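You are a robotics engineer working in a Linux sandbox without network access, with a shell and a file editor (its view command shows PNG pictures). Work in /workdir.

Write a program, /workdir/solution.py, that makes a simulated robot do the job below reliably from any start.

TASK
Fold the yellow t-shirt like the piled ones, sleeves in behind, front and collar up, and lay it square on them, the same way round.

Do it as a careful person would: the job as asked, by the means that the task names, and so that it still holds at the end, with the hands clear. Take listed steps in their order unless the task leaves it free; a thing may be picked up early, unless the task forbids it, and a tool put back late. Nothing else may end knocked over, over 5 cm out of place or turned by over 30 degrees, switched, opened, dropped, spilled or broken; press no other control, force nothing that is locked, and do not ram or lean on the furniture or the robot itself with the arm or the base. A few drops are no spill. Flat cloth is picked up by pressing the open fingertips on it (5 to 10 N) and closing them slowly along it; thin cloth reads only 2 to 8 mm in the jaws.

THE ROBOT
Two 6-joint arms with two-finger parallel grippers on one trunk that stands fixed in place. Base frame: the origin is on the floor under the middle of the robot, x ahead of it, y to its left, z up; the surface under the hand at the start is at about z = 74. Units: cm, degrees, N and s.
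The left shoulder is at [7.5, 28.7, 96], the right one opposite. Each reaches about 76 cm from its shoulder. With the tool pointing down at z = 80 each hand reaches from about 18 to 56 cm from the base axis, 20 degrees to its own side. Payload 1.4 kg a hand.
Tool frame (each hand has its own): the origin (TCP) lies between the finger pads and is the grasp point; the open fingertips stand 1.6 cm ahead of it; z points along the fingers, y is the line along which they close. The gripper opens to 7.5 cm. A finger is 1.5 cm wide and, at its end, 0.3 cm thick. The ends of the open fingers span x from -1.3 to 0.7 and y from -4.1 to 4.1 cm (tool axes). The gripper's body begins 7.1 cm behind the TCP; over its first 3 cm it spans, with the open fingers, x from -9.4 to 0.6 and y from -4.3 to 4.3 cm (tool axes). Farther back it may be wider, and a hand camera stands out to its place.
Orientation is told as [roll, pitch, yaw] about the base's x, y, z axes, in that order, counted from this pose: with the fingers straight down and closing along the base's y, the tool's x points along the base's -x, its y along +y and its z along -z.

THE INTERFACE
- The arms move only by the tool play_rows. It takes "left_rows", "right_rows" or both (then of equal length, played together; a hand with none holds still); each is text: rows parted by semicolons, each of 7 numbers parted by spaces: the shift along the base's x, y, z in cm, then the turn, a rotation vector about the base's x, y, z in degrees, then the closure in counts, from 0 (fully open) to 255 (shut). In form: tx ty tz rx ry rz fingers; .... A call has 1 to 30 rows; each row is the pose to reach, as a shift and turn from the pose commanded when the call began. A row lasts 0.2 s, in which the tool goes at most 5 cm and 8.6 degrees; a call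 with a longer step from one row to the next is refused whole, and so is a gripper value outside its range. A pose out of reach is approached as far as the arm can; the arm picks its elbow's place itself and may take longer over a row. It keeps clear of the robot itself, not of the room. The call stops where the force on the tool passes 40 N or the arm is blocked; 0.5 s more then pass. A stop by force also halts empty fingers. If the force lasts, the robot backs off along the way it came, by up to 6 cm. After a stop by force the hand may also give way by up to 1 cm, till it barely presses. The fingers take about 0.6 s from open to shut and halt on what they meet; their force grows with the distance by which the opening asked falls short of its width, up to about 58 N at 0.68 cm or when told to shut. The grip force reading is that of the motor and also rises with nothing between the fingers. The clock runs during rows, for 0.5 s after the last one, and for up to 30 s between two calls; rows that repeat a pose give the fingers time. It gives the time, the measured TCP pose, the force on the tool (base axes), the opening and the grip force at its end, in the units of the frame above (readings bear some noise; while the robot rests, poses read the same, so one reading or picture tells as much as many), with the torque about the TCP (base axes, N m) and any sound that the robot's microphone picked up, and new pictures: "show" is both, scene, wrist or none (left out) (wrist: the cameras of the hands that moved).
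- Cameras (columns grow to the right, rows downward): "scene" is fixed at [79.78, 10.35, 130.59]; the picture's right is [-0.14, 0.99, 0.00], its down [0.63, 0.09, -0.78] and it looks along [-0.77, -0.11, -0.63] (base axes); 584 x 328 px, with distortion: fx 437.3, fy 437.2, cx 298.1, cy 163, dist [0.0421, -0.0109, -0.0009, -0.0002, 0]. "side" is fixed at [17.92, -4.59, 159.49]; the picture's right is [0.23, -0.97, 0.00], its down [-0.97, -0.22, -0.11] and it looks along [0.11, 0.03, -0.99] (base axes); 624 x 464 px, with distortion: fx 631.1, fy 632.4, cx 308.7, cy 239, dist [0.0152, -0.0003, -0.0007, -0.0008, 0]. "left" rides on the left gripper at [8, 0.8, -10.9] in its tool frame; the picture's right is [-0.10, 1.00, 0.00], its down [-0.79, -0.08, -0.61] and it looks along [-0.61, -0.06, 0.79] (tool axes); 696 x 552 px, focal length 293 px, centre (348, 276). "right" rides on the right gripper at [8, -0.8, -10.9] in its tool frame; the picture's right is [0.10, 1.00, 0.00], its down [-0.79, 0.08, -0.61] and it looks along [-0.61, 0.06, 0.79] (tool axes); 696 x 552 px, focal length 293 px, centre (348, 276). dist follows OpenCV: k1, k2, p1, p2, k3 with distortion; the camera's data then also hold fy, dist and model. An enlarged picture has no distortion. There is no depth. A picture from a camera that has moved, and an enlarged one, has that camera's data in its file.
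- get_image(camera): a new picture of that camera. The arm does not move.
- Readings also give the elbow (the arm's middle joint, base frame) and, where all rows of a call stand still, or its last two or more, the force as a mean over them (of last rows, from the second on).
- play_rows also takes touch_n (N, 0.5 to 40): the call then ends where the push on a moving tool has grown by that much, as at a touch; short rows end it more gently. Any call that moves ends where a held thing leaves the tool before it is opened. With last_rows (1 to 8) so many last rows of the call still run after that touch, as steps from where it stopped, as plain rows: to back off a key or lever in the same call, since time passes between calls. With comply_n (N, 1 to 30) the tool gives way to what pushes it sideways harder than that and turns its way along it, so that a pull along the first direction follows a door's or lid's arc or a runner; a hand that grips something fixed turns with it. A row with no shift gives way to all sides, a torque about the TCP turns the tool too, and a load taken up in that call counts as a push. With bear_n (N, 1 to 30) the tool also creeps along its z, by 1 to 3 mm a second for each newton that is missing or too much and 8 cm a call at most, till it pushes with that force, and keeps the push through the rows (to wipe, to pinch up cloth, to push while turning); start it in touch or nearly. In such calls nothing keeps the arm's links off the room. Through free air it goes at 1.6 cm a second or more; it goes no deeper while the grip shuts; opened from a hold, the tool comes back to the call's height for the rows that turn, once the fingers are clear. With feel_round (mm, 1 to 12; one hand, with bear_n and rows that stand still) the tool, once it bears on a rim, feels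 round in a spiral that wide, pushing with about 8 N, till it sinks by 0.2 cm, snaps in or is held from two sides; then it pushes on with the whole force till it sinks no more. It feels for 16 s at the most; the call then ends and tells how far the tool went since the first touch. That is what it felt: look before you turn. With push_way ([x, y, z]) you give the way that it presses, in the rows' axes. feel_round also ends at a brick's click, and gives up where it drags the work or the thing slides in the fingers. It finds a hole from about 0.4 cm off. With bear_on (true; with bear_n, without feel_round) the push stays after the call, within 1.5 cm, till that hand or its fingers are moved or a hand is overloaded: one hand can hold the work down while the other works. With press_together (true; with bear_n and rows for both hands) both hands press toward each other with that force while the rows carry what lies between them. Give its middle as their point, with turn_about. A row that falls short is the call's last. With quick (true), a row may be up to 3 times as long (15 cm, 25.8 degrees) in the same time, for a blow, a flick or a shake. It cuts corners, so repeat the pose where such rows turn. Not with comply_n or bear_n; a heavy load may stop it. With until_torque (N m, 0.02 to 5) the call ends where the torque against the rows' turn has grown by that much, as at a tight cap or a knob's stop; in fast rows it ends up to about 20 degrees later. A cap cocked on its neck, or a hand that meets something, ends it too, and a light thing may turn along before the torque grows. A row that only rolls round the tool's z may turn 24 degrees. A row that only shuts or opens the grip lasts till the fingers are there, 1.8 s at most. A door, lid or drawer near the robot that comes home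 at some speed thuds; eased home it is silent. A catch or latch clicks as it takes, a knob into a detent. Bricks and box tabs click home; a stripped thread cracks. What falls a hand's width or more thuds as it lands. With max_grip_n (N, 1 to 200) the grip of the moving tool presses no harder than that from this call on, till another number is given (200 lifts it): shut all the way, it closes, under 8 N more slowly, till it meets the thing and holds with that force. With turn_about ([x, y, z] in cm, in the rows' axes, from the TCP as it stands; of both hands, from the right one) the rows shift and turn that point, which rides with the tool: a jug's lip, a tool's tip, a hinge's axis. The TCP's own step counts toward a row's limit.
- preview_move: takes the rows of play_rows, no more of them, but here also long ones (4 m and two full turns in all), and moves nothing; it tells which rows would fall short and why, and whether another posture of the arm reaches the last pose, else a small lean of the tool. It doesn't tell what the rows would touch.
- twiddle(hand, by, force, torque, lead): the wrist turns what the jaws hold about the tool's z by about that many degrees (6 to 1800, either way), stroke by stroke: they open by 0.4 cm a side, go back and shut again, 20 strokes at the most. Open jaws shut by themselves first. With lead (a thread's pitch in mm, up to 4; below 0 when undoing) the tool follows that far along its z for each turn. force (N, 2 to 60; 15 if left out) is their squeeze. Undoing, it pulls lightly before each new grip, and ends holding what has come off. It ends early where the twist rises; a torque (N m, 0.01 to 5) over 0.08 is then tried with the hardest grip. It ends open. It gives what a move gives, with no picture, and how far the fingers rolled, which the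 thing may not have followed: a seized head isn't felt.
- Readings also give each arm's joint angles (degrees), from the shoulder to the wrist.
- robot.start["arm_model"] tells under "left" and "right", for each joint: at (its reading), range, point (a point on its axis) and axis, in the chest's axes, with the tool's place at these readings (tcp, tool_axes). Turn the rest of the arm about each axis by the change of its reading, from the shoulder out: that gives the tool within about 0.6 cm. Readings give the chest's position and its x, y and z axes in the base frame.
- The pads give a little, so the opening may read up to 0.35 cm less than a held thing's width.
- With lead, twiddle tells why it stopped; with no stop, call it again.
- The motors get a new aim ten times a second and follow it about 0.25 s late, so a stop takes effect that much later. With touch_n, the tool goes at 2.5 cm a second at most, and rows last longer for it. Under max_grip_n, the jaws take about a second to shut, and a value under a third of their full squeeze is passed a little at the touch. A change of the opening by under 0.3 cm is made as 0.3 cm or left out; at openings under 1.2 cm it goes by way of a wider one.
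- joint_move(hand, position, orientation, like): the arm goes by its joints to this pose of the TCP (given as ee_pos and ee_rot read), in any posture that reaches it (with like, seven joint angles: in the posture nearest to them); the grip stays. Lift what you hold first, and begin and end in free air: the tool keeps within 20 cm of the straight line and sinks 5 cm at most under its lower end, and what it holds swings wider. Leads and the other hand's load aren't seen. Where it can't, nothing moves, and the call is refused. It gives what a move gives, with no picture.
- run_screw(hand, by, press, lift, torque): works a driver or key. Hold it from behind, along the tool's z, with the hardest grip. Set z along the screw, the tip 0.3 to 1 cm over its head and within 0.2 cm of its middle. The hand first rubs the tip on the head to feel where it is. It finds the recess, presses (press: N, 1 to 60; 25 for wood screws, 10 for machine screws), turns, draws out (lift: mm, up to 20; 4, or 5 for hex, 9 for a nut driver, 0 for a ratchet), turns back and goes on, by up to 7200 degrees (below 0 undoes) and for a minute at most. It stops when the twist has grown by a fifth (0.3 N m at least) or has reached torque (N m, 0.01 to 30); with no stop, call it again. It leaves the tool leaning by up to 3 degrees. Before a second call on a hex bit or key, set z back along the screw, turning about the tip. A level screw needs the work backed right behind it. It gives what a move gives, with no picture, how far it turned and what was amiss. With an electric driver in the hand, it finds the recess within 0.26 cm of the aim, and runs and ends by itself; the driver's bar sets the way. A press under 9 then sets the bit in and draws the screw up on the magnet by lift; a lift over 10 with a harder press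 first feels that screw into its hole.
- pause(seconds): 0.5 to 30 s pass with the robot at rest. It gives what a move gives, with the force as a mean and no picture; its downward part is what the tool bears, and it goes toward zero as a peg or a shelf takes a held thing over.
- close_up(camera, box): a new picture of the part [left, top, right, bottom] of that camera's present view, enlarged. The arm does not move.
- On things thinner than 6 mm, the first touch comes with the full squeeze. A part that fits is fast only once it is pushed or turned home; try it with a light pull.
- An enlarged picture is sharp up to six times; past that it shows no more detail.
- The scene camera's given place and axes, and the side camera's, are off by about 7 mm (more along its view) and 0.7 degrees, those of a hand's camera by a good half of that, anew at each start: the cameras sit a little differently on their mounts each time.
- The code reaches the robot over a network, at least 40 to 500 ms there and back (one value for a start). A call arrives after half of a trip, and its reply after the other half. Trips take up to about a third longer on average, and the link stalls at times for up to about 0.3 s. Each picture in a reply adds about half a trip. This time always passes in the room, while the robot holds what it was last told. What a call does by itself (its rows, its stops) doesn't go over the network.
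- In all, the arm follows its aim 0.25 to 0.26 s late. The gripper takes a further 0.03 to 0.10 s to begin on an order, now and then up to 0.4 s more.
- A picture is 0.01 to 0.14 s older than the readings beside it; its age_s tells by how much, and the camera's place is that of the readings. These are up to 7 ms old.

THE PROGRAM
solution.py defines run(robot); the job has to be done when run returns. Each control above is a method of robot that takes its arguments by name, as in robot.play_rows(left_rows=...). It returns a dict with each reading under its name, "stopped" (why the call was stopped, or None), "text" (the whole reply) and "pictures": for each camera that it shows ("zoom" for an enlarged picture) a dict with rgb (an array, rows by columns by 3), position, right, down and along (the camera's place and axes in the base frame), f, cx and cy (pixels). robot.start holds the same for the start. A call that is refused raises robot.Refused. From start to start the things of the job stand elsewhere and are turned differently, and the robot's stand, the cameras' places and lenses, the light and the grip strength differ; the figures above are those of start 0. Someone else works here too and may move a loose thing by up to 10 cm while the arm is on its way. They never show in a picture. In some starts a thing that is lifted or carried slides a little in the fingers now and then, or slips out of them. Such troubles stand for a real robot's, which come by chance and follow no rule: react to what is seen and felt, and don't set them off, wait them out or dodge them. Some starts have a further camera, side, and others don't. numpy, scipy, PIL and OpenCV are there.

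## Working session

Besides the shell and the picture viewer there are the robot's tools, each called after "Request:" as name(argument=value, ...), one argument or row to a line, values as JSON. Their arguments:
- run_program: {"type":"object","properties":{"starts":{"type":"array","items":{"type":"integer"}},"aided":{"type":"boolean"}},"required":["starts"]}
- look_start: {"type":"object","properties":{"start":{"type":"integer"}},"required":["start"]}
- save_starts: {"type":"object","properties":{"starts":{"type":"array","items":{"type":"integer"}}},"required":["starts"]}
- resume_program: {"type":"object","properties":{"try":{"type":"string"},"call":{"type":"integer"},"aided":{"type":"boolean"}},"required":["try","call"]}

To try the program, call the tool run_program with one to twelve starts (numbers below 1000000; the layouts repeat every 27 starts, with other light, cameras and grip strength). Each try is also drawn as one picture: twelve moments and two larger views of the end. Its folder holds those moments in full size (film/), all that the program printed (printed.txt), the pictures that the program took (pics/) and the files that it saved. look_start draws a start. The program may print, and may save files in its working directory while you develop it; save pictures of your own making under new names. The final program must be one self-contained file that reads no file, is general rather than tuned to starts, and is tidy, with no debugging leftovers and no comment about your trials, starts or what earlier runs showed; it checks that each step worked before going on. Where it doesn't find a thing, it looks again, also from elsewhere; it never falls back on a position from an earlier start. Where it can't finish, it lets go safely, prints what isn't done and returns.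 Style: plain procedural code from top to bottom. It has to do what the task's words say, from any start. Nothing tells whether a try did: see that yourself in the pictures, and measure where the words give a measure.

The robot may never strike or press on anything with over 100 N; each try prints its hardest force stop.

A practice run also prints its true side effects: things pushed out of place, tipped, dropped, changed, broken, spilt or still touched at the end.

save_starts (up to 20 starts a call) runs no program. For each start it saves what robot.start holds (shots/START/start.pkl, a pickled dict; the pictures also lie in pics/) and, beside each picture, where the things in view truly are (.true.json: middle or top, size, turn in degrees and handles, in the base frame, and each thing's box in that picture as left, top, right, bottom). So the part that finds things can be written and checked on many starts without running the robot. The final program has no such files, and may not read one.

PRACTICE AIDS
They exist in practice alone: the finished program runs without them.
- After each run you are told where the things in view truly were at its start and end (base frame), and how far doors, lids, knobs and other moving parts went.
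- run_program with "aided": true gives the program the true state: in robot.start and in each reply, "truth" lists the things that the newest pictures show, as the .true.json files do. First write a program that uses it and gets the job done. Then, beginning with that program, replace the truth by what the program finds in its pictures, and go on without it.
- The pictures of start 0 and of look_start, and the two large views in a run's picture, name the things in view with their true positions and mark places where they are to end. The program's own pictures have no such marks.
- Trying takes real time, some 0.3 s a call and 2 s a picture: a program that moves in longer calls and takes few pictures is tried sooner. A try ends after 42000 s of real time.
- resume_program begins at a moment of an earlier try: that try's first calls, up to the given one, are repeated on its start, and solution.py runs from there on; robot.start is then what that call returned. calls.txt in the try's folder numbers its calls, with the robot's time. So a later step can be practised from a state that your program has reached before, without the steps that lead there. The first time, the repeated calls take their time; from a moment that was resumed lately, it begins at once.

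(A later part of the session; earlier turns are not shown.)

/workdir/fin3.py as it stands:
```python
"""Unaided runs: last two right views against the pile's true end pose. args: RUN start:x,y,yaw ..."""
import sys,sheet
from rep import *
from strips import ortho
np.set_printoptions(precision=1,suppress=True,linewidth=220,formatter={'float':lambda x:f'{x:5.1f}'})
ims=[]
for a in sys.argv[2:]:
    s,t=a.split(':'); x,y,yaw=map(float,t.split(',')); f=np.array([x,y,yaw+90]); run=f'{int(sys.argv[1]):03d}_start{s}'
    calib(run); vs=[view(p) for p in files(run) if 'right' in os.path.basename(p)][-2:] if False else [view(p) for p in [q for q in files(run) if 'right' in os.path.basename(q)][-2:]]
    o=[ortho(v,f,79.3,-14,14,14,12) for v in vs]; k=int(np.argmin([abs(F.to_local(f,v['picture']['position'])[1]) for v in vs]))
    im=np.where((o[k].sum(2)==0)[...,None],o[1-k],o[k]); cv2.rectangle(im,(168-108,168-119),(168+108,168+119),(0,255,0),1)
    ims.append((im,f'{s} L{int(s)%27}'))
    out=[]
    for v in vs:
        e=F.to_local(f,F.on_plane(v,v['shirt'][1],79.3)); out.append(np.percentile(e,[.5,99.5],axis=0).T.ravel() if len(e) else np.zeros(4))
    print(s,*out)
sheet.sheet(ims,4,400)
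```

View /workdir/v.png

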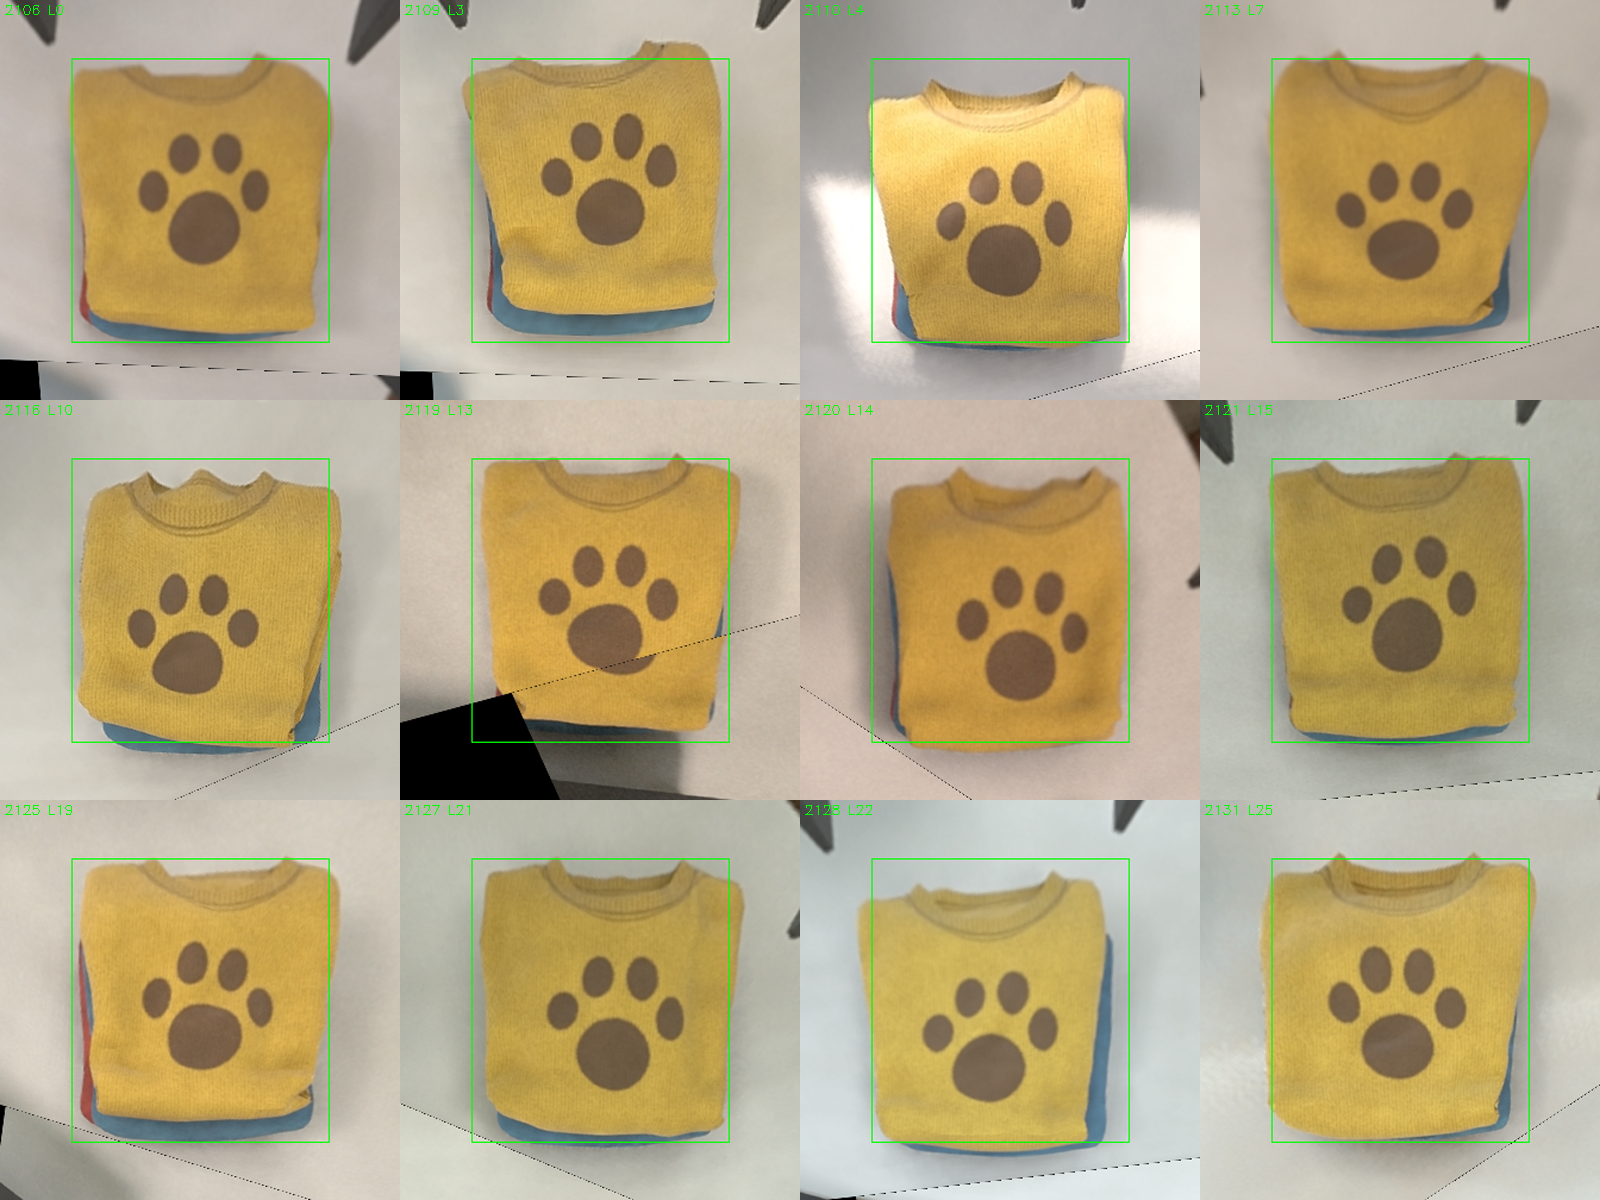

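Request:
run_program(
  starts=[2107,2108,2111,2112,2114,2115,2117,2118,2122,2123,2124,2126],
)

```text
start 2107: the program ran to its end; ended at 201 s after 95 calls; force stops 0; side effects: none; picture: runs/041_start2107/film.png
truly, at the start (base frame, cm): yellow t-shirt middle [39.9, 2.8, 74.2], its own corners (two of the hem, then the upper outer ends) [[20.2, 18.9, 74.2], [18.6, -11.1, 74.2], [48.7, -20.7, 74.3], [51.2, 25.2, 74.3]], the middle of its top edge [57.9, 1.8, 74.2], 100% lying open; folded blue t-shirt middle [33.4, -41.2, 77.0], turned -65.0 degrees; folded red t-shirt middle [33.6, -40.2, 75.0], turned -68.0 degrees; washing basket middle [46.8, 44.8, 77.5], turned -90.0 degrees
truly, at the end (base frame, cm): yellow t-shirt middle [34.0, -41.0, 79.5], its own corners (two of the hem, then the upper outer ends) [[37.7, -38.0, 78.4], [40.5, -41.6, 78.5], [38.6, -40.0, 78.2], [40.9, -41.8, 79.6]], the middle of its top edge [43.1, -37.3, 76.6], 28% lying open; folded blue t-shirt middle [33.4, -41.2, 77.0], turned -65.0 degrees; folded red t-shirt middle [33.6, -40.2, 75.0], turned -68.0 degrees; washing basket middle [46.8, 44.8, 77.5], turned -90.0 degrees
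The folded t-shirt measures 19.0 by 18.2 cm; its edges are up to 1.3 cm off the pile's.

start 2108: the program ran to its end; ended at 199 s after 107 calls; force stops 0; side effects: none; picture: runs/041_start2108/film.png
truly, at the start (base frame, cm): yellow t-shirt middle [41.5, 1.6, 74.2], its own corners (two of the hem, then the upper outer ends) [[20.3, 15.7, 74.2], [21.7, -14.4, 74.2], [52.6, -20.9, 74.3], [50.5, 25.1, 74.3]], the middle of its top edge [59.5, 2.5, 74.2], 100% lying open; folded blue t-shirt middle [30.3, -39.5, 77.0], turned -64.0 degrees; folded red t-shirt middle [30.5, -38.5, 75.0], turned -67.0 degrees; washing basket middle [46.8, 44.8, 77.5], turned -90.0 degrees
truly, at the end (base frame, cm): yellow t-shirt middle [33.3, -39.2, 79.8], its own corners (two of the hem, then the upper outer ends) [[35.4, -37.1, 78.5], [38.2, -36.0, 78.7], [36.9, -34.7, 78.2], [40.0, -38.4, 80.4]], the middle of its top edge [42.8, -36.0, 77.6], 28% lying open; folded blue t-shirt middle [33.2, -39.5, 77.0], turned -65.0 degrees; folded red t-shirt middle [33.3, -38.5, 75.0], turned -67.0 degrees; washing basket middle [46.8, 44.8, 77.5], turned -90.0 degrees
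The folded t-shirt measures 19.7 by 18.6 cm; its edges are up to 1.5 cm off the pile's.

start 2111: the program ran to its end; ended at 186 s after 97 calls; force stops 0; side effects: none; picture: runs/041_start2111/film.png
truly, at the start (base frame, cm): yellow t-shirt middle [41.1, 13.8, 74.2], its own corners (two of the hem, then the upper outer ends) [[22.4, 31.0, 74.2], [19.0, 1.1, 74.2], [48.5, -10.2, 74.3], [53.7, 35.5, 74.3]], the middle of its top edge [59.0, 11.7, 74.2], 100% lying open; folded blue t-shirt middle [38.4, -31.8, 77.0], turned -86.0 degrees; folded red t-shirt middle [38.9, -31.2, 75.0], turned -89.0 degrees; washing basket middle [46.8, 54.8, 77.5], turned -90.0 degrees
truly, at the end (base frame, cm): yellow t-shirt middle [37.5, -31.8, 79.7], its own corners (two of the hem, then the upper outer ends) [[43.4, -30.3, 78.6], [40.4, -35.1, 78.8], [42.5, -33.8, 78.3], [43.7, -33.9, 80.2]], the middle of its top edge [48.4, -30.9, 78.2], 30% lying open; folded blue t-shirt middle [38.3, -31.8, 77.0], turned -86.0 degrees; folded red t-shirt middle [38.9, -31.2, 75.0], turned -89.0 degrees; washing basket middle [46.8, 54.8, 77.5], turned -90.0 degrees
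The folded t-shirt measures 19.8 by 18.7 cm; its edges are up to 1.1 cm off the pile's.

start 2112: the program ran to its end; ended at 203 s after 115 calls; force stops 0; side effects: none; picture: runs/041_start2112/film.png
truly, at the start (base frame, cm): yellow t-shirt middle [38.2, 2.5, 74.2], its own corners (two of the hem, then the upper outer ends) [[18.4, 18.5, 74.2], [17.0, -11.6, 74.2], [47.1, -21.0, 74.3], [49.4, 25.0, 74.3]], the middle of its top edge [56.2, 1.6, 74.2], 100% lying open; folded blue t-shirt middle [39.5, -39.1, 77.0], turned -89.0 degrees; folded red t-shirt middle [40.2, -38.6, 75.0], turned -92.0 degrees; washing basket middle [51.8, 44.8, 77.5], turned -90.0 degrees
truly, at the end (base frame, cm): yellow t-shirt middle [39.2, -38.8, 79.6], its own corners (two of the hem, then the upper outer ends) [[45.5, -36.6, 78.7], [46.6, -41.1, 78.7], [44.5, -37.0, 78.8], [44.9, -42.9, 80.5]], the middle of its top edge [49.4, -38.4, 78.2], 26% lying open; folded blue t-shirt middle [39.7, -39.0, 77.0], turned -91.0 degrees; folded red t-shirt middle [40.3, -38.8, 75.0], turned -94.0 degrees; washing basket middle [51.8, 44.8, 77.5], turned -90.0 degrees
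The folded t-shirt measures 19.8 by 17.9 cm; its edges are up to 0.9 cm off the pile's.

start 2114: the program ran to its end; ended at 253 s after 136 calls; force stops 0; side effects: none; picture: runs/041_start2114/film.png
truly, at the start (base frame, cm): yellow t-shirt middle [41.8, -1.7, 74.2], its own corners (two of the hem, then the upper outer ends) [[23.0, 15.4, 74.2], [19.8, -14.6, 74.2], [49.4, -25.7, 74.3], [54.2, 20.1, 74.3]], the middle of its top edge [59.7, -3.6, 74.2], 100% lying open; folded blue t-shirt middle [38.2, -43.9, 77.0], turned -56.0 degrees; folded red t-shirt middle [38.2, -43.5, 75.0], turned -59.0 degrees
truly, at the end (base frame, cm): yellow t-shirt middle [38.9, -43.4, 79.6], its own corners (two of the hem, then the upper outer ends) [[44.3, -40.2, 78.7], [48.0, -43.1, 78.7], [44.7, -39.5, 79.0], [45.2, -43.6, 80.4]], the middle of its top edge [47.1, -38.8, 77.9], 27% lying open; folded blue t-shirt middle [38.4, -43.9, 77.0], turned -56.0 degrees; folded red t-shirt middle [38.6, -43.7, 75.0], turned -60.0 degrees; washing basket middle [51.8, 39.8, 77.5], turned -90.0 degrees
The folded t-shirt measures 19.4 by 18.7 cm; its edges are up to 1.5 cm off the pile's.

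start 2115: the program ran to its end; ended at 231 s after 117 calls; force stops 0; side effects: none; picture: runs/041_start2115/film.png
truly, at the start (base frame, cm): yellow t-shirt middle [40.1, 7.8, 74.2], its own corners (two of the hem, then the upper outer ends) [[19.1, 22.2, 74.2], [20.1, -7.9, 74.2], [50.9, -14.8, 74.3], [49.4, 31.2, 74.3]], the middle of its top edge [58.1, 8.4, 74.2], 100% lying open; folded blue t-shirt middle [40.6, -34.9, 77.0], turned -85.0 degrees; folded red t-shirt middle [41.2, -34.1, 75.0], turned -87.0 degrees; washing basket middle [51.8, 49.8, 77.5], turned -90.0 degrees
truly, at the end (base frame, cm): yellow t-shirt middle [39.3, -34.6, 79.7], its own corners (two of the hem, then the upper outer ends) [[43.7, -32.0, 78.6], [44.4, -34.5, 78.8], [44.5, -32.2, 78.3], [46.5, -37.3, 79.5]], the middle of its top edge [50.7, -34.0, 78.1], 30% lying open; folded blue t-shirt middle [40.6, -34.8, 77.0], turned -86.0 degrees; folded red t-shirt middle [41.2, -34.6, 75.0], turned -89.0 degrees; washing basket middle [51.8, 49.8, 77.5], turned -90.0 degrees
The folded t-shirt measures 20.8 by 18.4 cm; its edges are up to 1.2 cm off the pile's.

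start 2117: the program ran to its end; ended at 213 s after 117 calls; force stops 0; side effects: none; picture: runs/041_start2117/film.png
truly, at the start (base frame, cm): yellow t-shirt middle [41.3, -1.8, 74.2], its own corners (two of the hem, then the upper outer ends) [[19.3, 11.0, 74.2], [22.5, -18.9, 74.2], [53.7, -23.6, 74.3], [48.9, 22.2, 74.3]], the middle of its top edge [59.2, 0.2, 74.2], 100% lying open; folded blue t-shirt middle [32.7, -44.8, 77.0], turned -96.0 degrees; folded red t-shirt middle [33.2, -44.4, 75.0], turned -98.0 degrees; washing basket middle [51.8, 39.8, 77.5], turned -90.0 degrees
truly, at the end (base frame, cm): yellow t-shirt middle [32.0, -44.4, 79.5], its own corners (two of the hem, then the upper outer ends) [[40.2, -43.4, 79.3], [39.7, -48.3, 79.5], [37.3, -40.6, 79.2], [36.5, -48.6, 80.8]], the middle of its top edge [41.6, -45.5, 78.3], 27% lying open; folded blue t-shirt middle [32.5, -45.2, 77.0], turned -100.0 degrees; folded red t-shirt middle [33.2, -44.8, 75.0], turned -101.0 degrees; washing basket middle [51.8, 39.8, 77.5], turned -90.0 degrees
The folded t-shirt measures 19.4 by 18.2 cm; its edges are up to 1.2 cm off the pile's.

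start 2118: the program ran to its end; ended at 240 s after 116 calls; force stops 0; side effects: none; picture: runs/041_start2118/film.png
truly, at the start (base frame, cm): yellow t-shirt middle [45.2, 1.9, 74.2], its own corners (two of the hem, then the upper outer ends) [[24.9, 17.3, 74.2], [24.5, -12.8, 74.2], [54.9, -21.3, 74.3], [55.6, 24.7, 74.3]], the middle of its top edge [63.2, 1.6, 74.2], 100% lying open; folded blue t-shirt middle [43.2, -41.2, 77.0], turned -60.0 degrees; folded red t-shirt middle [43.2, -40.6, 75.0], turned -62.0 degrees
truly, at the end (base frame, cm): yellow t-shirt middle [42.6, -41.3, 79.6], its own corners (two of the hem, then the upper outer ends) [[47.4, -37.0, 79.8], [48.8, -39.7, 79.5], [45.8, -36.3, 80.2], [48.8, -41.2, 81.0]], the middle of its top edge [51.2, -37.9, 78.2], 28% lying open; folded blue t-shirt middle [42.9, -41.1, 77.0], turned -61.0 degrees; folded red t-shirt middle [43.2, -40.9, 75.0], turned -63.0 degrees; washing basket middle [56.8, 44.8, 77.5], turned -90.0 degrees
The folded t-shirt measures 19.3 by 18.4 cm; its edges are up to 1.2 cm off the pile's.

start 2122: the program ran to its end; ended at 210 s after 108 calls; force stops 0; side effects: none; picture: runs/041_start2122/film.png
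truly, at the start (base frame, cm): yellow t-shirt middle [40.1, 10.1, 74.2], its own corners (two of the hem, then the upper outer ends) [[18.9, 24.2, 74.2], [20.3, -5.8, 74.2], [51.2, -12.4, 74.3], [49.1, 33.6, 74.3]], the middle of its top edge [58.1, 10.9, 74.2], 100% lying open; folded blue t-shirt middle [27.8, -30.3, 77.0], turned -69.0 degrees; folded red t-shirt middle [28.0, -29.2, 75.0], turned -71.0 degrees; washing basket middle [46.8, 49.8, 77.5], turned -90.0 degrees
truly, at the end (base frame, cm): yellow t-shirt middle [31.6, -30.5, 79.6], its own corners (two of the hem, then the upper outer ends) [[35.5, -25.1, 78.5], [38.6, -32.6, 79.4], [36.1, -27.9, 79.1], [37.7, -31.8, 80.0]], the middle of its top edge [41.3, -27.3, 76.8], 29% lying open; folded blue t-shirt middle [31.2, -30.3, 77.0], turned -69.0 degrees; folded red t-shirt middle [31.4, -29.2, 75.0], turned -71.0 degrees; washing basket middle [46.8, 49.8, 77.5], turned -90.0 degrees
The folded t-shirt measures 20.0 by 18.5 cm; its edges are up to 1.6 cm off the pile's.

start 2123: the program ran to its end; ended at 200 s after 117 calls; force stops 0; side effects: none; picture: runs/041_start2123/film.png
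truly, at the start (base frame, cm): yellow t-shirt middle [43.7, 5.1, 74.2], its own corners (two of the hem, then the upper outer ends) [[24.7, 22.0, 74.2], [21.8, -8.0, 74.2], [51.5, -18.8, 74.3], [55.9, 27.0, 74.3]], the middle of its top edge [61.6, 3.3, 74.2], 100% lying open; folded blue t-shirt middle [34.4, -38.4, 77.0], turned -92.0 degrees; folded red t-shirt middle [35.0, -37.9, 75.0], turned -94.0 degrees; washing basket middle [51.8, 44.8, 77.5], turned -90.0 degrees
truly, at the end (base frame, cm): yellow t-shirt middle [33.3, -38.1, 79.6], its own corners (two of the hem, then the upper outer ends) [[39.0, -39.4, 78.7], [39.0, -41.5, 78.6], [38.3, -37.5, 79.0], [38.9, -41.8, 80.0]], the middle of its top edge [43.4, -39.4, 78.2], 27% lying open; folded blue t-shirt middle [34.1, -38.8, 77.0], turned -96.0 degrees; folded red t-shirt middle [34.9, -38.3, 75.0], turned -96.0 degrees; washing basket middle [51.8, 44.8, 77.5], turned -90.0 degrees
The folded t-shirt measures 19.7 by 18.6 cm; its edges are up to 1.5 cm off the pile's.

start 2124: the program ran to its end; ended at 174 s after 97 calls; force stops 0; side effects: none; picture: runs/041_start2124/film.png
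truly, at the start (base frame, cm): yellow t-shirt middle [43.2, 5.8, 74.2], its own corners (two of the hem, then the upper outer ends) [[21.9, 19.7, 74.2], [23.6, -10.4, 74.2], [54.6, -16.6, 74.3], [51.9, 29.4, 74.3]], the middle of its top edge [61.2, 6.9, 74.2], 100% lying open; folded blue t-shirt middle [32.9, -37.8, 77.0], turned -72.0 degrees; folded red t-shirt middle [33.2, -36.7, 75.0], turned -74.0 degrees; washing basket middle [51.8, 49.8, 77.5], turned -90.0 degrees
truly, at the end (base frame, cm): yellow t-shirt middle [32.7, -37.8, 79.6], its own corners (two of the hem, then the upper outer ends) [[38.9, -34.3, 78.9], [41.3, -37.4, 78.7], [36.2, -33.0, 80.1], [39.5, -39.7, 80.6]], the middle of its top edge [42.6, -36.0, 78.2], 27% lying open; folded blue t-shirt middle [32.9, -37.8, 77.0], turned -72.0 degrees; folded red t-shirt middle [33.2, -36.7, 75.0], turned -74.0 degrees; washing basket middle [51.8, 49.8, 77.5], turned -90.0 degrees
The folded t-shirt measures 19.6 by 18.1 cm; its edges are up to 1.3 cm off the pile's.

start 2126: the program ran to its end; ended at 195 s after 109 calls; force stops 0; side effects: none; picture: runs/041_start2126/film.png
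truly, at the start (base frame, cm): yellow t-shirt middle [42.3, 14.3, 74.2], its own corners (two of the hem, then the upper outer ends) [[20.1, 26.8, 74.2], [23.7, -3.1, 74.2], [55.0, -7.4, 74.3], [49.6, 38.3, 74.3]], the middle of its top edge [60.2, 16.4, 74.2], 100% lying open; folded blue t-shirt middle [33.5, -26.7, 77.0], turned -121.0 degrees; folded red t-shirt middle [33.7, -26.2, 75.0], turned -124.0 degrees; washing basket middle [51.8, 54.8, 77.5], turned -90.0 degrees
truly, at the end (base frame, cm): yellow t-shirt middle [35.1, -25.8, 79.6], its own corners (two of the hem, then the upper outer ends) [[41.8, -28.5, 78.5], [38.5, -33.1, 78.6], [39.4, -27.1, 79.7], [39.1, -31.4, 79.8]], the middle of its top edge [43.9, -31.4, 78.2], 28% lying open; folded blue t-shirt middle [35.4, -26.7, 77.0], turned -121.0 degrees; folded red t-shirt middle [35.4, -26.2, 75.0], turned -124.0 degrees
The folded t-shirt measures 19.8 by 17.9 cm; its edges are up to 1.7 cm off the pile's.
```

```bash
cd /workdir && python3 fin3.py 41 2107:33.4,-41.2,-65 2108:33.2,-39.5,-65 2111:38.3,-31.8,-86 2112:39.7,-39.0,-91 2114:38.4,-43.9,-56 2115:40.6,-34.8,-86 2117:32.5,-45.2,-100 2118:42.9,-41.1,-61 2122:31.2,-30.3,-69 2123:34.1,-38.8,-96 2124:32.9,-37.8,-72 2126:35.4,-26.7,-121 && cp v.png v041.png
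```

```text
2107 [ -9.2   9.8  -9.9   8.0] [ -8.9   9.5  -9.3   8.2]
2108 [ -9.8  10.0  -9.1   9.2] [ -9.3   9.3  -9.1   9.4]
2111 [ -9.7  10.1  -9.9   8.8] [ -9.5   9.8  -9.0   8.9]
2112 [ -9.7   9.9  -8.5   8.8] [ -9.6   9.8  -7.9   9.2]
2114 [ -9.2  10.0  -9.6   8.4] [ -8.9   9.7  -9.7   8.6]
2115 [-10.9   9.9  -9.4   8.6] [-10.9   9.3  -8.8   8.8]
2117 [ -9.8   9.5  -8.2   9.7] [ -9.8   9.5  -7.8   9.8]
2118 [ -9.6  10.0  -9.2   8.8] [ -9.4   9.5  -9.1   9.0]
2122 [ -9.5  10.4  -9.7   8.2] [ -6.3   9.7  -9.4   8.7]
2123 [-10.1   9.8  -8.6   9.5] [-10.2   9.5  -8.1   9.6]
2124 [ -9.9   9.7  -9.1   8.7] [ -8.3   9.5  -9.2   8.8]
2126 [-10.7   8.9  -8.0   9.6] [-10.7   9.0  -8.0   9.5]
```

View /workdir/v041.png

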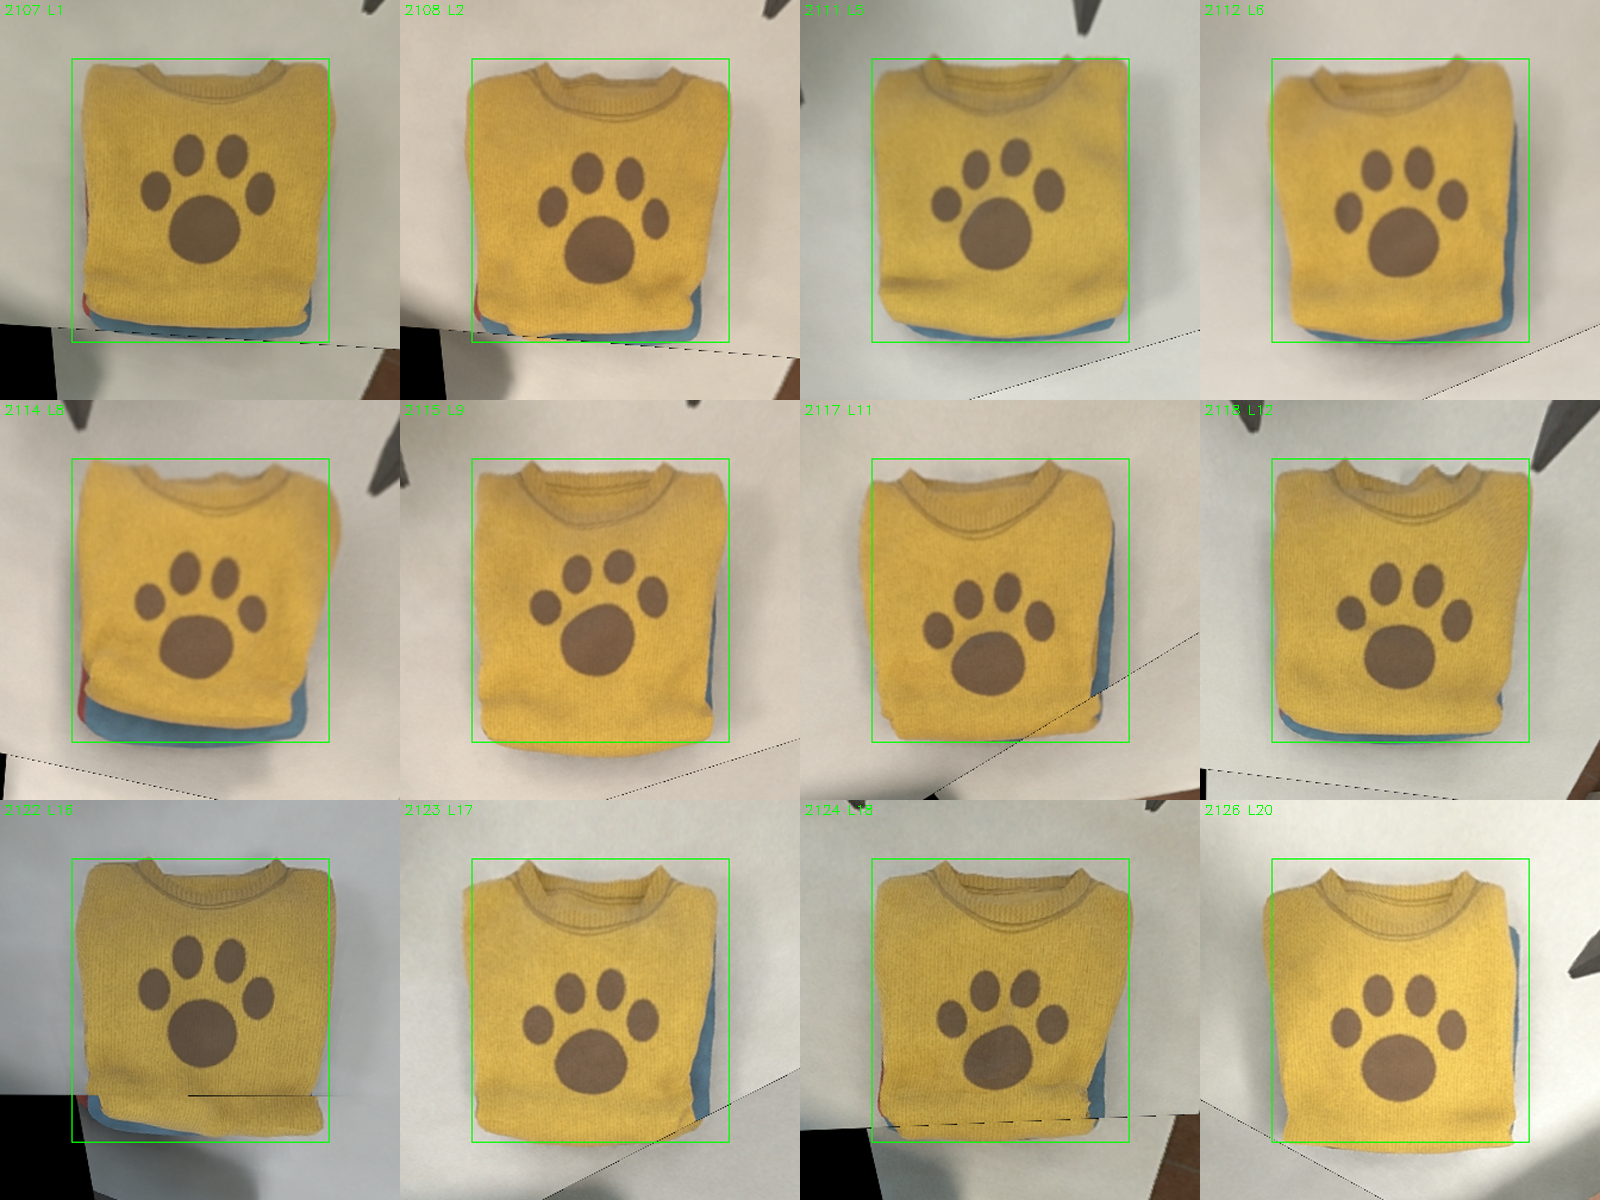

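Request:
run_program(
  starts=[2129,2130,2132,2136,2137,2140,2141,2143,2146,2155,2167,2182],
)

```text
start 2129: the program ran to its end; ended at 183 s after 96 calls; force stops 0; side effects: none; picture: runs/042_start2129/film.png
truly, at the start (base frame, cm): yellow t-shirt middle [43.9, 8.2, 74.2], its own corners (two of the hem, then the upper outer ends) [[22.3, 21.7, 74.2], [24.6, -8.3, 74.2], [55.7, -13.9, 74.3], [52.2, 32.0, 74.3]], the middle of its top edge [61.8, 9.6, 74.2], 100% lying open; folded blue t-shirt middle [40.2, -34.3, 77.0], turned -80.0 degrees; folded red t-shirt middle [40.7, -33.4, 75.0], turned -83.0 degrees
truly, at the end (base frame, cm): yellow t-shirt middle [38.6, -34.2, 79.8], its own corners (two of the hem, then the upper outer ends) [[42.6, -30.9, 79.2], [47.1, -38.9, 78.7], [41.1, -34.2, 79.7], [44.9, -36.5, 80.6]], the middle of its top edge [48.4, -33.1, 78.2], 27% lying open; folded blue t-shirt middle [40.2, -34.3, 77.0], turned -80.0 degrees; folded red t-shirt middle [40.7, -33.4, 75.0], turned -83.0 degrees; washing basket middle [51.8, 49.8, 77.5], turned -90.0 degrees
The folded t-shirt measures 18.8 by 18.6 cm; its edges are up to 1.0 cm off the pile's.

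start 2130: the program ran to its end; ended at 184 s after 97 calls; force stops 0; side effects: none; picture: runs/042_start2130/film.png
truly, at the start (base frame, cm): yellow t-shirt middle [42.7, 4.4, 74.2], its own corners (two of the hem, then the upper outer ends) [[20.2, 16.3, 74.2], [24.6, -13.5, 74.2], [56.0, -16.9, 74.3], [49.3, 28.6, 74.3]], the middle of its top edge [60.5, 7.0, 74.2], 100% lying open; folded blue t-shirt middle [35.1, -40.5, 77.0], turned -76.0 degrees; folded red t-shirt middle [35.5, -39.5, 75.0], turned -78.0 degrees; washing basket middle [51.8, 44.8, 77.5], turned -90.0 degrees
truly, at the end (base frame, cm): yellow t-shirt middle [34.1, -40.1, 79.7], its own corners (two of the hem, then the upper outer ends) [[40.1, -35.1, 78.5], [41.5, -40.8, 78.7], [38.1, -37.5, 79.8], [39.6, -44.0, 80.9]], the middle of its top edge [43.9, -37.9, 78.2], 26% lying open; folded blue t-shirt middle [35.1, -40.5, 77.0], turned -75.0 degrees; folded red t-shirt middle [35.5, -39.5, 75.0], turned -78.0 degrees; washing basket middle [51.8, 44.8, 77.5], turned -90.0 degrees
The folded t-shirt measures 19.3 by 17.6 cm; its edges are up to 0.7 cm off the pile's.

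start 2132: the program ran to its end; ended at 207 s after 117 calls; force stops 0; side effects: none; picture: runs/042_start2132/film.png
truly, at the start (base frame, cm): yellow t-shirt middle [40.7, -3.0, 74.2], its own corners (two of the hem, then the upper outer ends) [[19.6, 11.3, 74.2], [20.8, -18.8, 74.2], [51.6, -25.6, 74.3], [49.9, 20.4, 74.3]], the middle of its top edge [58.7, -2.3, 74.2], 100% lying open; folded blue t-shirt middle [38.6, -46.8, 77.0], turned -80.0 degrees; folded red t-shirt middle [39.1, -45.9, 75.0], turned -82.0 degrees; washing basket middle [46.8, 39.8, 77.5], turned -90.0 degrees
truly, at the end (base frame, cm): yellow t-shirt middle [38.7, -47.1, 79.7], its own corners (two of the hem, then the upper outer ends) [[43.6, -43.7, 78.5], [45.0, -49.4, 79.2], [43.8, -45.9, 78.3], [45.0, -50.2, 80.0]], the middle of its top edge [49.1, -46.6, 77.1], 27% lying open; folded blue t-shirt middle [38.7, -46.8, 77.0], turned -85.0 degrees; folded red t-shirt middle [39.3, -46.4, 75.0], turned -87.0 degrees; washing basket middle [46.8, 39.8, 77.5], turned -90.0 degrees
The folded t-shirt measures 20.0 by 17.3 cm; its edges are up to 1.5 cm off the pile's.

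start 2136: the program ran to its end; ended at 219 s after 123 calls; force stops 0; side effects: none; picture: runs/042_start2136/film.png
truly, at the start (base frame, cm): yellow t-shirt middle [38.9, 0.1, 74.2], its own corners (two of the hem, then the upper outer ends) [[17.7, 14.1, 74.2], [19.2, -15.9, 74.2], [50.1, -22.3, 74.3], [47.8, 23.6, 74.3]], the middle of its top edge [56.9, 1.0, 74.2], 100% lying open; folded blue t-shirt middle [38.0, -43.0, 77.0], turned -62.0 degrees; folded red t-shirt middle [38.1, -42.2, 75.0], turned -65.0 degrees; washing basket middle [51.8, 39.8, 77.5], turned -90.0 degrees
truly, at the end (base frame, cm): yellow t-shirt middle [37.9, -42.1, 79.3], its own corners (two of the hem, then the upper outer ends) [[41.2, -37.1, 78.5], [45.5, -44.0, 78.4], [43.0, -37.4, 78.2], [45.2, -42.0, 79.1]], the middle of its top edge [47.4, -38.5, 76.2], 29% lying open; folded blue t-shirt middle [37.5, -42.6, 77.0], turned -65.0 degrees; folded red t-shirt middle [38.0, -42.1, 75.0], turned -68.0 degrees; washing basket middle [51.8, 39.8, 77.5], turned -90.0 degrees
The folded t-shirt measures 19.8 by 19.3 cm; its edges are up to 1.7 cm off the pile's.

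start 2137: the program ran to its end; ended at 222 s after 126 calls; force stops 0; side effects: none; picture: runs/042_start2137/film.png
truly, at the start (base frame, cm): yellow t-shirt middle [46.0, 11.1, 74.2], its own corners (two of the hem, then the upper outer ends) [[23.5, 23.0, 74.2], [27.9, -6.8, 74.2], [59.3, -10.2, 74.3], [52.6, 35.3, 74.3]], the middle of its top edge [63.8, 13.7, 74.2], 100% lying open; folded blue t-shirt middle [42.8, -34.1, 77.0], turned -79.0 degrees; folded red t-shirt middle [43.2, -33.1, 75.0], turned -82.0 degrees; washing basket middle [56.8, 49.8, 77.5], turned -90.0 degrees
truly, at the end (base frame, cm): yellow t-shirt middle [41.5, -33.1, 79.6], its own corners (two of the hem, then the upper outer ends) [[46.8, -30.4, 79.0], [49.3, -33.3, 78.5], [43.1, -29.6, 79.3], [48.4, -35.6, 80.0]], the middle of its top edge [51.8, -32.4, 78.2], 27% lying open; folded blue t-shirt middle [42.6, -32.9, 77.0], turned -80.0 degrees; folded red t-shirt middle [43.1, -32.3, 75.0], turned -83.0 degrees; washing basket middle [56.8, 49.8, 77.5], turned -90.0 degrees
The folded t-shirt measures 19.8 by 17.7 cm; its edges are up to 0.8 cm off the pile's.

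start 2140: the program ran to its end; ended at 241 s after 127 calls; force stops 0; side effects: none; picture: runs/042_start2140/film.png
truly, at the start (base frame, cm): yellow t-shirt middle [46.0, 0.3, 74.2], its own corners (two of the hem, then the upper outer ends) [[24.8, 14.4, 74.2], [26.2, -15.7, 74.2], [57.1, -22.2, 74.3], [55.0, 23.8, 74.3]], the middle of its top edge [64.0, 1.2, 74.2], 100% lying open; folded blue t-shirt middle [40.0, -42.8, 77.0], turned -81.0 degrees; folded red t-shirt middle [40.5, -41.8, 75.0], turned -83.0 degrees
truly, at the end (base frame, cm): yellow t-shirt middle [39.8, -43.0, 79.5], its own corners (two of the hem, then the upper outer ends) [[46.0, -38.1, 78.7], [48.8, -48.1, 79.2], [43.6, -41.3, 79.3], [45.5, -45.5, 80.7]], the middle of its top edge [49.6, -42.9, 78.2], 28% lying open; folded blue t-shirt middle [40.2, -43.0, 77.0], turned -83.0 degrees; folded red t-shirt middle [40.8, -42.5, 75.0], turned -86.0 degrees; washing basket middle [56.8, 39.8, 77.5], turned -90.0 degrees
The folded t-shirt measures 19.3 by 19.4 cm; its edges are up to 1.6 cm off the pile's.

start 2141: the program ran to its end; ended at 239 s after 130 calls; force stops 0; side effects: none; picture: runs/042_start2141/film.png
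truly, at the start (base frame, cm): yellow t-shirt middle [41.8, -1.7, 74.2], its own corners (two of the hem, then the upper outer ends) [[23.0, 15.4, 74.2], [19.8, -14.6, 74.2], [49.4, -25.7, 74.3], [54.2, 20.1, 74.3]], the middle of its top edge [59.7, -3.6, 74.2], 100% lying open; folded blue t-shirt middle [38.2, -43.9, 77.0], turned -56.0 degrees; folded red t-shirt middle [38.2, -43.5, 75.0], turned -59.0 degrees
truly, at the end (base frame, cm): yellow t-shirt middle [38.4, -43.6, 79.5], its own corners (two of the hem, then the upper outer ends) [[42.4, -36.6, 78.9], [45.8, -44.0, 78.5], [43.1, -42.4, 78.6], [44.2, -45.0, 80.7]], the middle of its top edge [46.9, -38.2, 77.6], 28% lying open; folded blue t-shirt middle [38.1, -43.7, 77.0], turned -59.0 degrees; folded red t-shirt middle [38.4, -43.5, 75.0], turned -61.0 degrees; washing basket middle [51.8, 39.8, 77.5], turned -90.0 degrees
The folded t-shirt measures 19.2 by 18.3 cm; its edges are up to 1.2 cm off the pile's.

start 2143: the program ran to its end; ended at 269 s after 134 calls; force stops 0; side effects: none; picture: runs/042_start2143/film.png
truly, at the start (base frame, cm): yellow t-shirt middle [53.3, 0.3, 74.2], its own corners (two of the hem, then the upper outer ends) [[32.7, 15.2, 74.2], [32.9, -14.9, 74.2], [63.5, -22.6, 74.3], [63.2, 23.4, 74.3]], the middle of its top edge [71.3, 0.4, 74.2], 100% lying open; folded blue t-shirt middle [36.1, -40.7, 77.0], turned -90.0 degrees; washing basket middle [56.8, 44.8, 77.5], turned -90.0 degrees; folded red t-shirt middle [36.6, -40.2, 75.0], turned -93.0 degrees
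truly, at the end (base frame, cm): yellow t-shirt middle [36.0, -40.8, 79.5], its own corners (two of the hem, then the upper outer ends) [[45.0, -38.1, 78.5], [42.2, -46.4, 78.6], [42.0, -43.7, 79.1], [40.8, -44.1, 80.7]], the middle of its top edge [45.5, -41.0, 78.3], 27% lying open; folded blue t-shirt middle [36.4, -40.6, 77.0], turned -91.0 degrees; folded red t-shirt middle [37.0, -40.4, 75.0], turned -95.0 degrees; washing basket middle [56.8, 44.8, 77.5], turned -90.0 degrees
The folded t-shirt measures 19.7 by 18.4 cm; its edges are up to 1.4 cm off the pile's.

start 2146: the program ran to its end; ended at 238 s after 109 calls; force stops 0; side effects: none; picture: runs/042_start2146/film.png
truly, at the start (base frame, cm): yellow t-shirt middle [41.1, 5.0, 74.2], its own corners (two of the hem, then the upper outer ends) [[20.5, 20.0, 74.2], [20.7, -10.2, 74.2], [51.3, -18.0, 74.3], [51.0, 28.1, 74.3]], the middle of its top edge [59.1, 5.1, 74.2], 100% lying open; folded blue t-shirt middle [25.2, -32.8, 77.0], turned -84.0 degrees; folded red t-shirt middle [25.8, -32.0, 75.0], turned -87.0 degrees; washing basket middle [46.8, 49.8, 77.5], turned -90.0 degrees
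truly, at the end (base frame, cm): yellow t-shirt middle [29.3, -33.4, 79.6], its own corners (two of the hem, then the upper outer ends) [[34.1, -32.4, 78.2], [35.6, -35.6, 78.6], [34.8, -31.3, 80.1], [35.7, -36.5, 80.3]], the middle of its top edge [39.4, -32.9, 77.0], 27% lying open; folded blue t-shirt middle [28.9, -32.8, 77.0], turned -84.0 degrees; folded red t-shirt middle [29.4, -32.0, 75.0], turned -87.0 degrees; washing basket middle [46.8, 49.8, 77.5], turned -90.0 degrees
The folded t-shirt measures 19.6 by 17.7 cm; its edges are up to 1.5 cm off the pile's.

start 2155: the program ran to its end; ended at 181 s after 103 calls; force stops 0; side effects: none; picture: runs/042_start2155/film.png
truly, at the start (base frame, cm): yellow t-shirt middle [48.1, 5.1, 74.2], its own corners (two of the hem, then the upper outer ends) [[25.7, 17.2, 74.2], [29.8, -12.7, 74.2], [61.2, -16.3, 74.3], [54.9, 29.2, 74.3]], the middle of its top edge [65.9, 7.5, 74.2], 100% lying open; folded blue t-shirt middle [36.9, -35.7, 77.0], turned -75.0 degrees; folded red t-shirt middle [37.3, -34.7, 75.0], turned -78.0 degrees; washing basket middle [56.8, 44.8, 77.5], turned -90.0 degrees
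truly, at the end (base frame, cm): yellow t-shirt middle [36.3, -35.3, 79.5], its own corners (two of the hem, then the upper outer ends) [[42.8, -31.3, 78.8], [43.7, -36.4, 79.3], [41.7, -33.6, 79.4], [42.3, -35.0, 80.2]], the middle of its top edge [45.9, -33.1, 78.3], 30% lying open; folded blue t-shirt middle [36.9, -35.7, 77.0], turned -75.0 degrees; folded red t-shirt middle [37.3, -34.7, 75.0], turned -78.0 degrees; washing basket middle [56.8, 44.8, 77.5], turned -90.0 degrees
The folded t-shirt measures 19.9 by 19.8 cm; its edges are up to 1.6 cm off the pile's.

start 2167: the program ran to its end; ended at 247 s after 134 calls; force stops 0; side effects: none; picture: runs/042_start2167/film.png
truly, at the start (base frame, cm): yellow t-shirt middle [46.0, 0.3, 74.2], its own corners (two of the hem, then the upper outer ends) [[24.8, 14.4, 74.2], [26.2, -15.7, 74.2], [57.1, -22.2, 74.3], [55.0, 23.8, 74.3]], the middle of its top edge [64.0, 1.2, 74.2], 100% lying open; folded blue t-shirt middle [40.0, -42.8, 77.0], turned -81.0 degrees; folded red t-shirt middle [40.5, -41.8, 75.0], turned -83.0 degrees; washing basket middle [56.8, 39.8, 77.5], turned -90.0 degrees
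truly, at the end (base frame, cm): yellow t-shirt middle [39.4, -43.1, 79.6], its own corners (two of the hem, then the upper outer ends) [[43.2, -40.6, 78.4], [46.5, -44.5, 78.3], [42.8, -40.3, 79.0], [45.4, -45.9, 80.4]], the middle of its top edge [49.5, -41.4, 78.2], 29% lying open; folded blue t-shirt middle [40.1, -42.9, 77.0], turned -83.0 degrees; folded red t-shirt middle [40.6, -42.4, 75.0], turned -86.0 degrees; washing basket middle [56.8, 39.8, 77.5], turned -90.0 degrees
The folded t-shirt measures 19.9 by 18.8 cm; its edges are up to 1.1 cm off the pile's.

start 2182: the program ran to its end; ended at 187 s after 105 calls; force stops 0; side effects: none; picture: runs/042_start2182/film.png
truly, at the start (base frame, cm): yellow t-shirt middle [48.1, 5.1, 74.2], its own corners (two of the hem, then the upper outer ends) [[25.7, 17.2, 74.2], [29.8, -12.7, 74.2], [61.2, -16.3, 74.3], [54.9, 29.2, 74.3]], the middle of its top edge [65.9, 7.5, 74.2], 100% lying open; folded blue t-shirt middle [36.9, -35.7, 77.0], turned -75.0 degrees; folded red t-shirt middle [37.3, -34.7, 75.0], turned -78.0 degrees
truly, at the end (base frame, cm): yellow t-shirt middle [35.9, -35.7, 79.8], its own corners (two of the hem, then the upper outer ends) [[43.1, -32.3, 78.8], [44.6, -36.5, 78.5], [38.2, -30.5, 79.3], [40.6, -40.9, 81.2]], the middle of its top edge [45.4, -35.0, 78.2], 24% lying open; folded blue t-shirt middle [36.9, -35.7, 77.0], turned -76.0 degrees; folded red t-shirt middle [37.3, -34.7, 75.0], turned -78.0 degrees; washing basket middle [56.8, 44.8, 77.5], turned -90.0 degrees
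The folded t-shirt measures 19.4 by 16.4 cm; its edges are up to 0.5 cm off the pile's.
```

```bash
cd /workdir && python3 fin3.py 42 2129:40.2,-34.3,-80 2130:35.1,-40.5,-75 2132:38.7,-46.8,-85 2136:37.5,-42.6,-65 2137:42.6,-32.9,-80 2140:40.2,-43.0,-83 2141:38.1,-43.7,-59 2143:36.4,-40.6,-91 2146:28.9,-32.8,-84 2155:36.9,-35.7,-75 2167:40.1,-42.9,-83 2182:36.9,-35.7,-76 && cp v.png v042.png; cmp solution.py final.py && echo same; grep -n "open(\|pickle\|truth\|imwrite\|TODO" solution.py; cat runs/04[012]_*/calls.txt | grep -ic "left the tool\|slip\|thud"
```

```text
2129 [ -9.9   8.8  -9.2   9.3] [ -9.7   8.5  -8.9   9.2]
2130 [-10.4   8.8  -7.9   9.1] [-10.0   8.6  -7.7   9.4]
2132 [ -9.7   9.7  -9.6   7.5] [ -9.6   9.6  -9.3   7.8]
2136 [ -8.8  10.8 -10.7   9.0] [ -8.7  10.2 -10.0   8.6]
2137 [-10.4   9.5  -9.1   8.0] [ -9.7   9.2  -9.1   8.5]
2140 [ -8.7  10.3  -9.8   9.2] [ -8.6  10.4  -9.3   9.3]
2141 [ -9.6   9.7  -9.4   8.8] [ -9.6   9.0  -8.7   8.8]
2143 [-10.8   8.7  -9.8   8.4] [-10.7   8.6  -9.7   8.3]
2146 [ -9.4  10.0  -9.9   7.4] [ -6.3  10.0 -10.1   7.6]
2155 [-10.7   9.4  -9.9   9.8] [-10.6   8.9  -9.8   9.8]
2167 [ -9.6  10.3  -9.2   9.1] [ -9.6   9.9  -8.9   9.4]
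2182 [-10.9   8.7  -8.3   7.9] [-11.0   8.2  -8.0   8.1]
same
0
```

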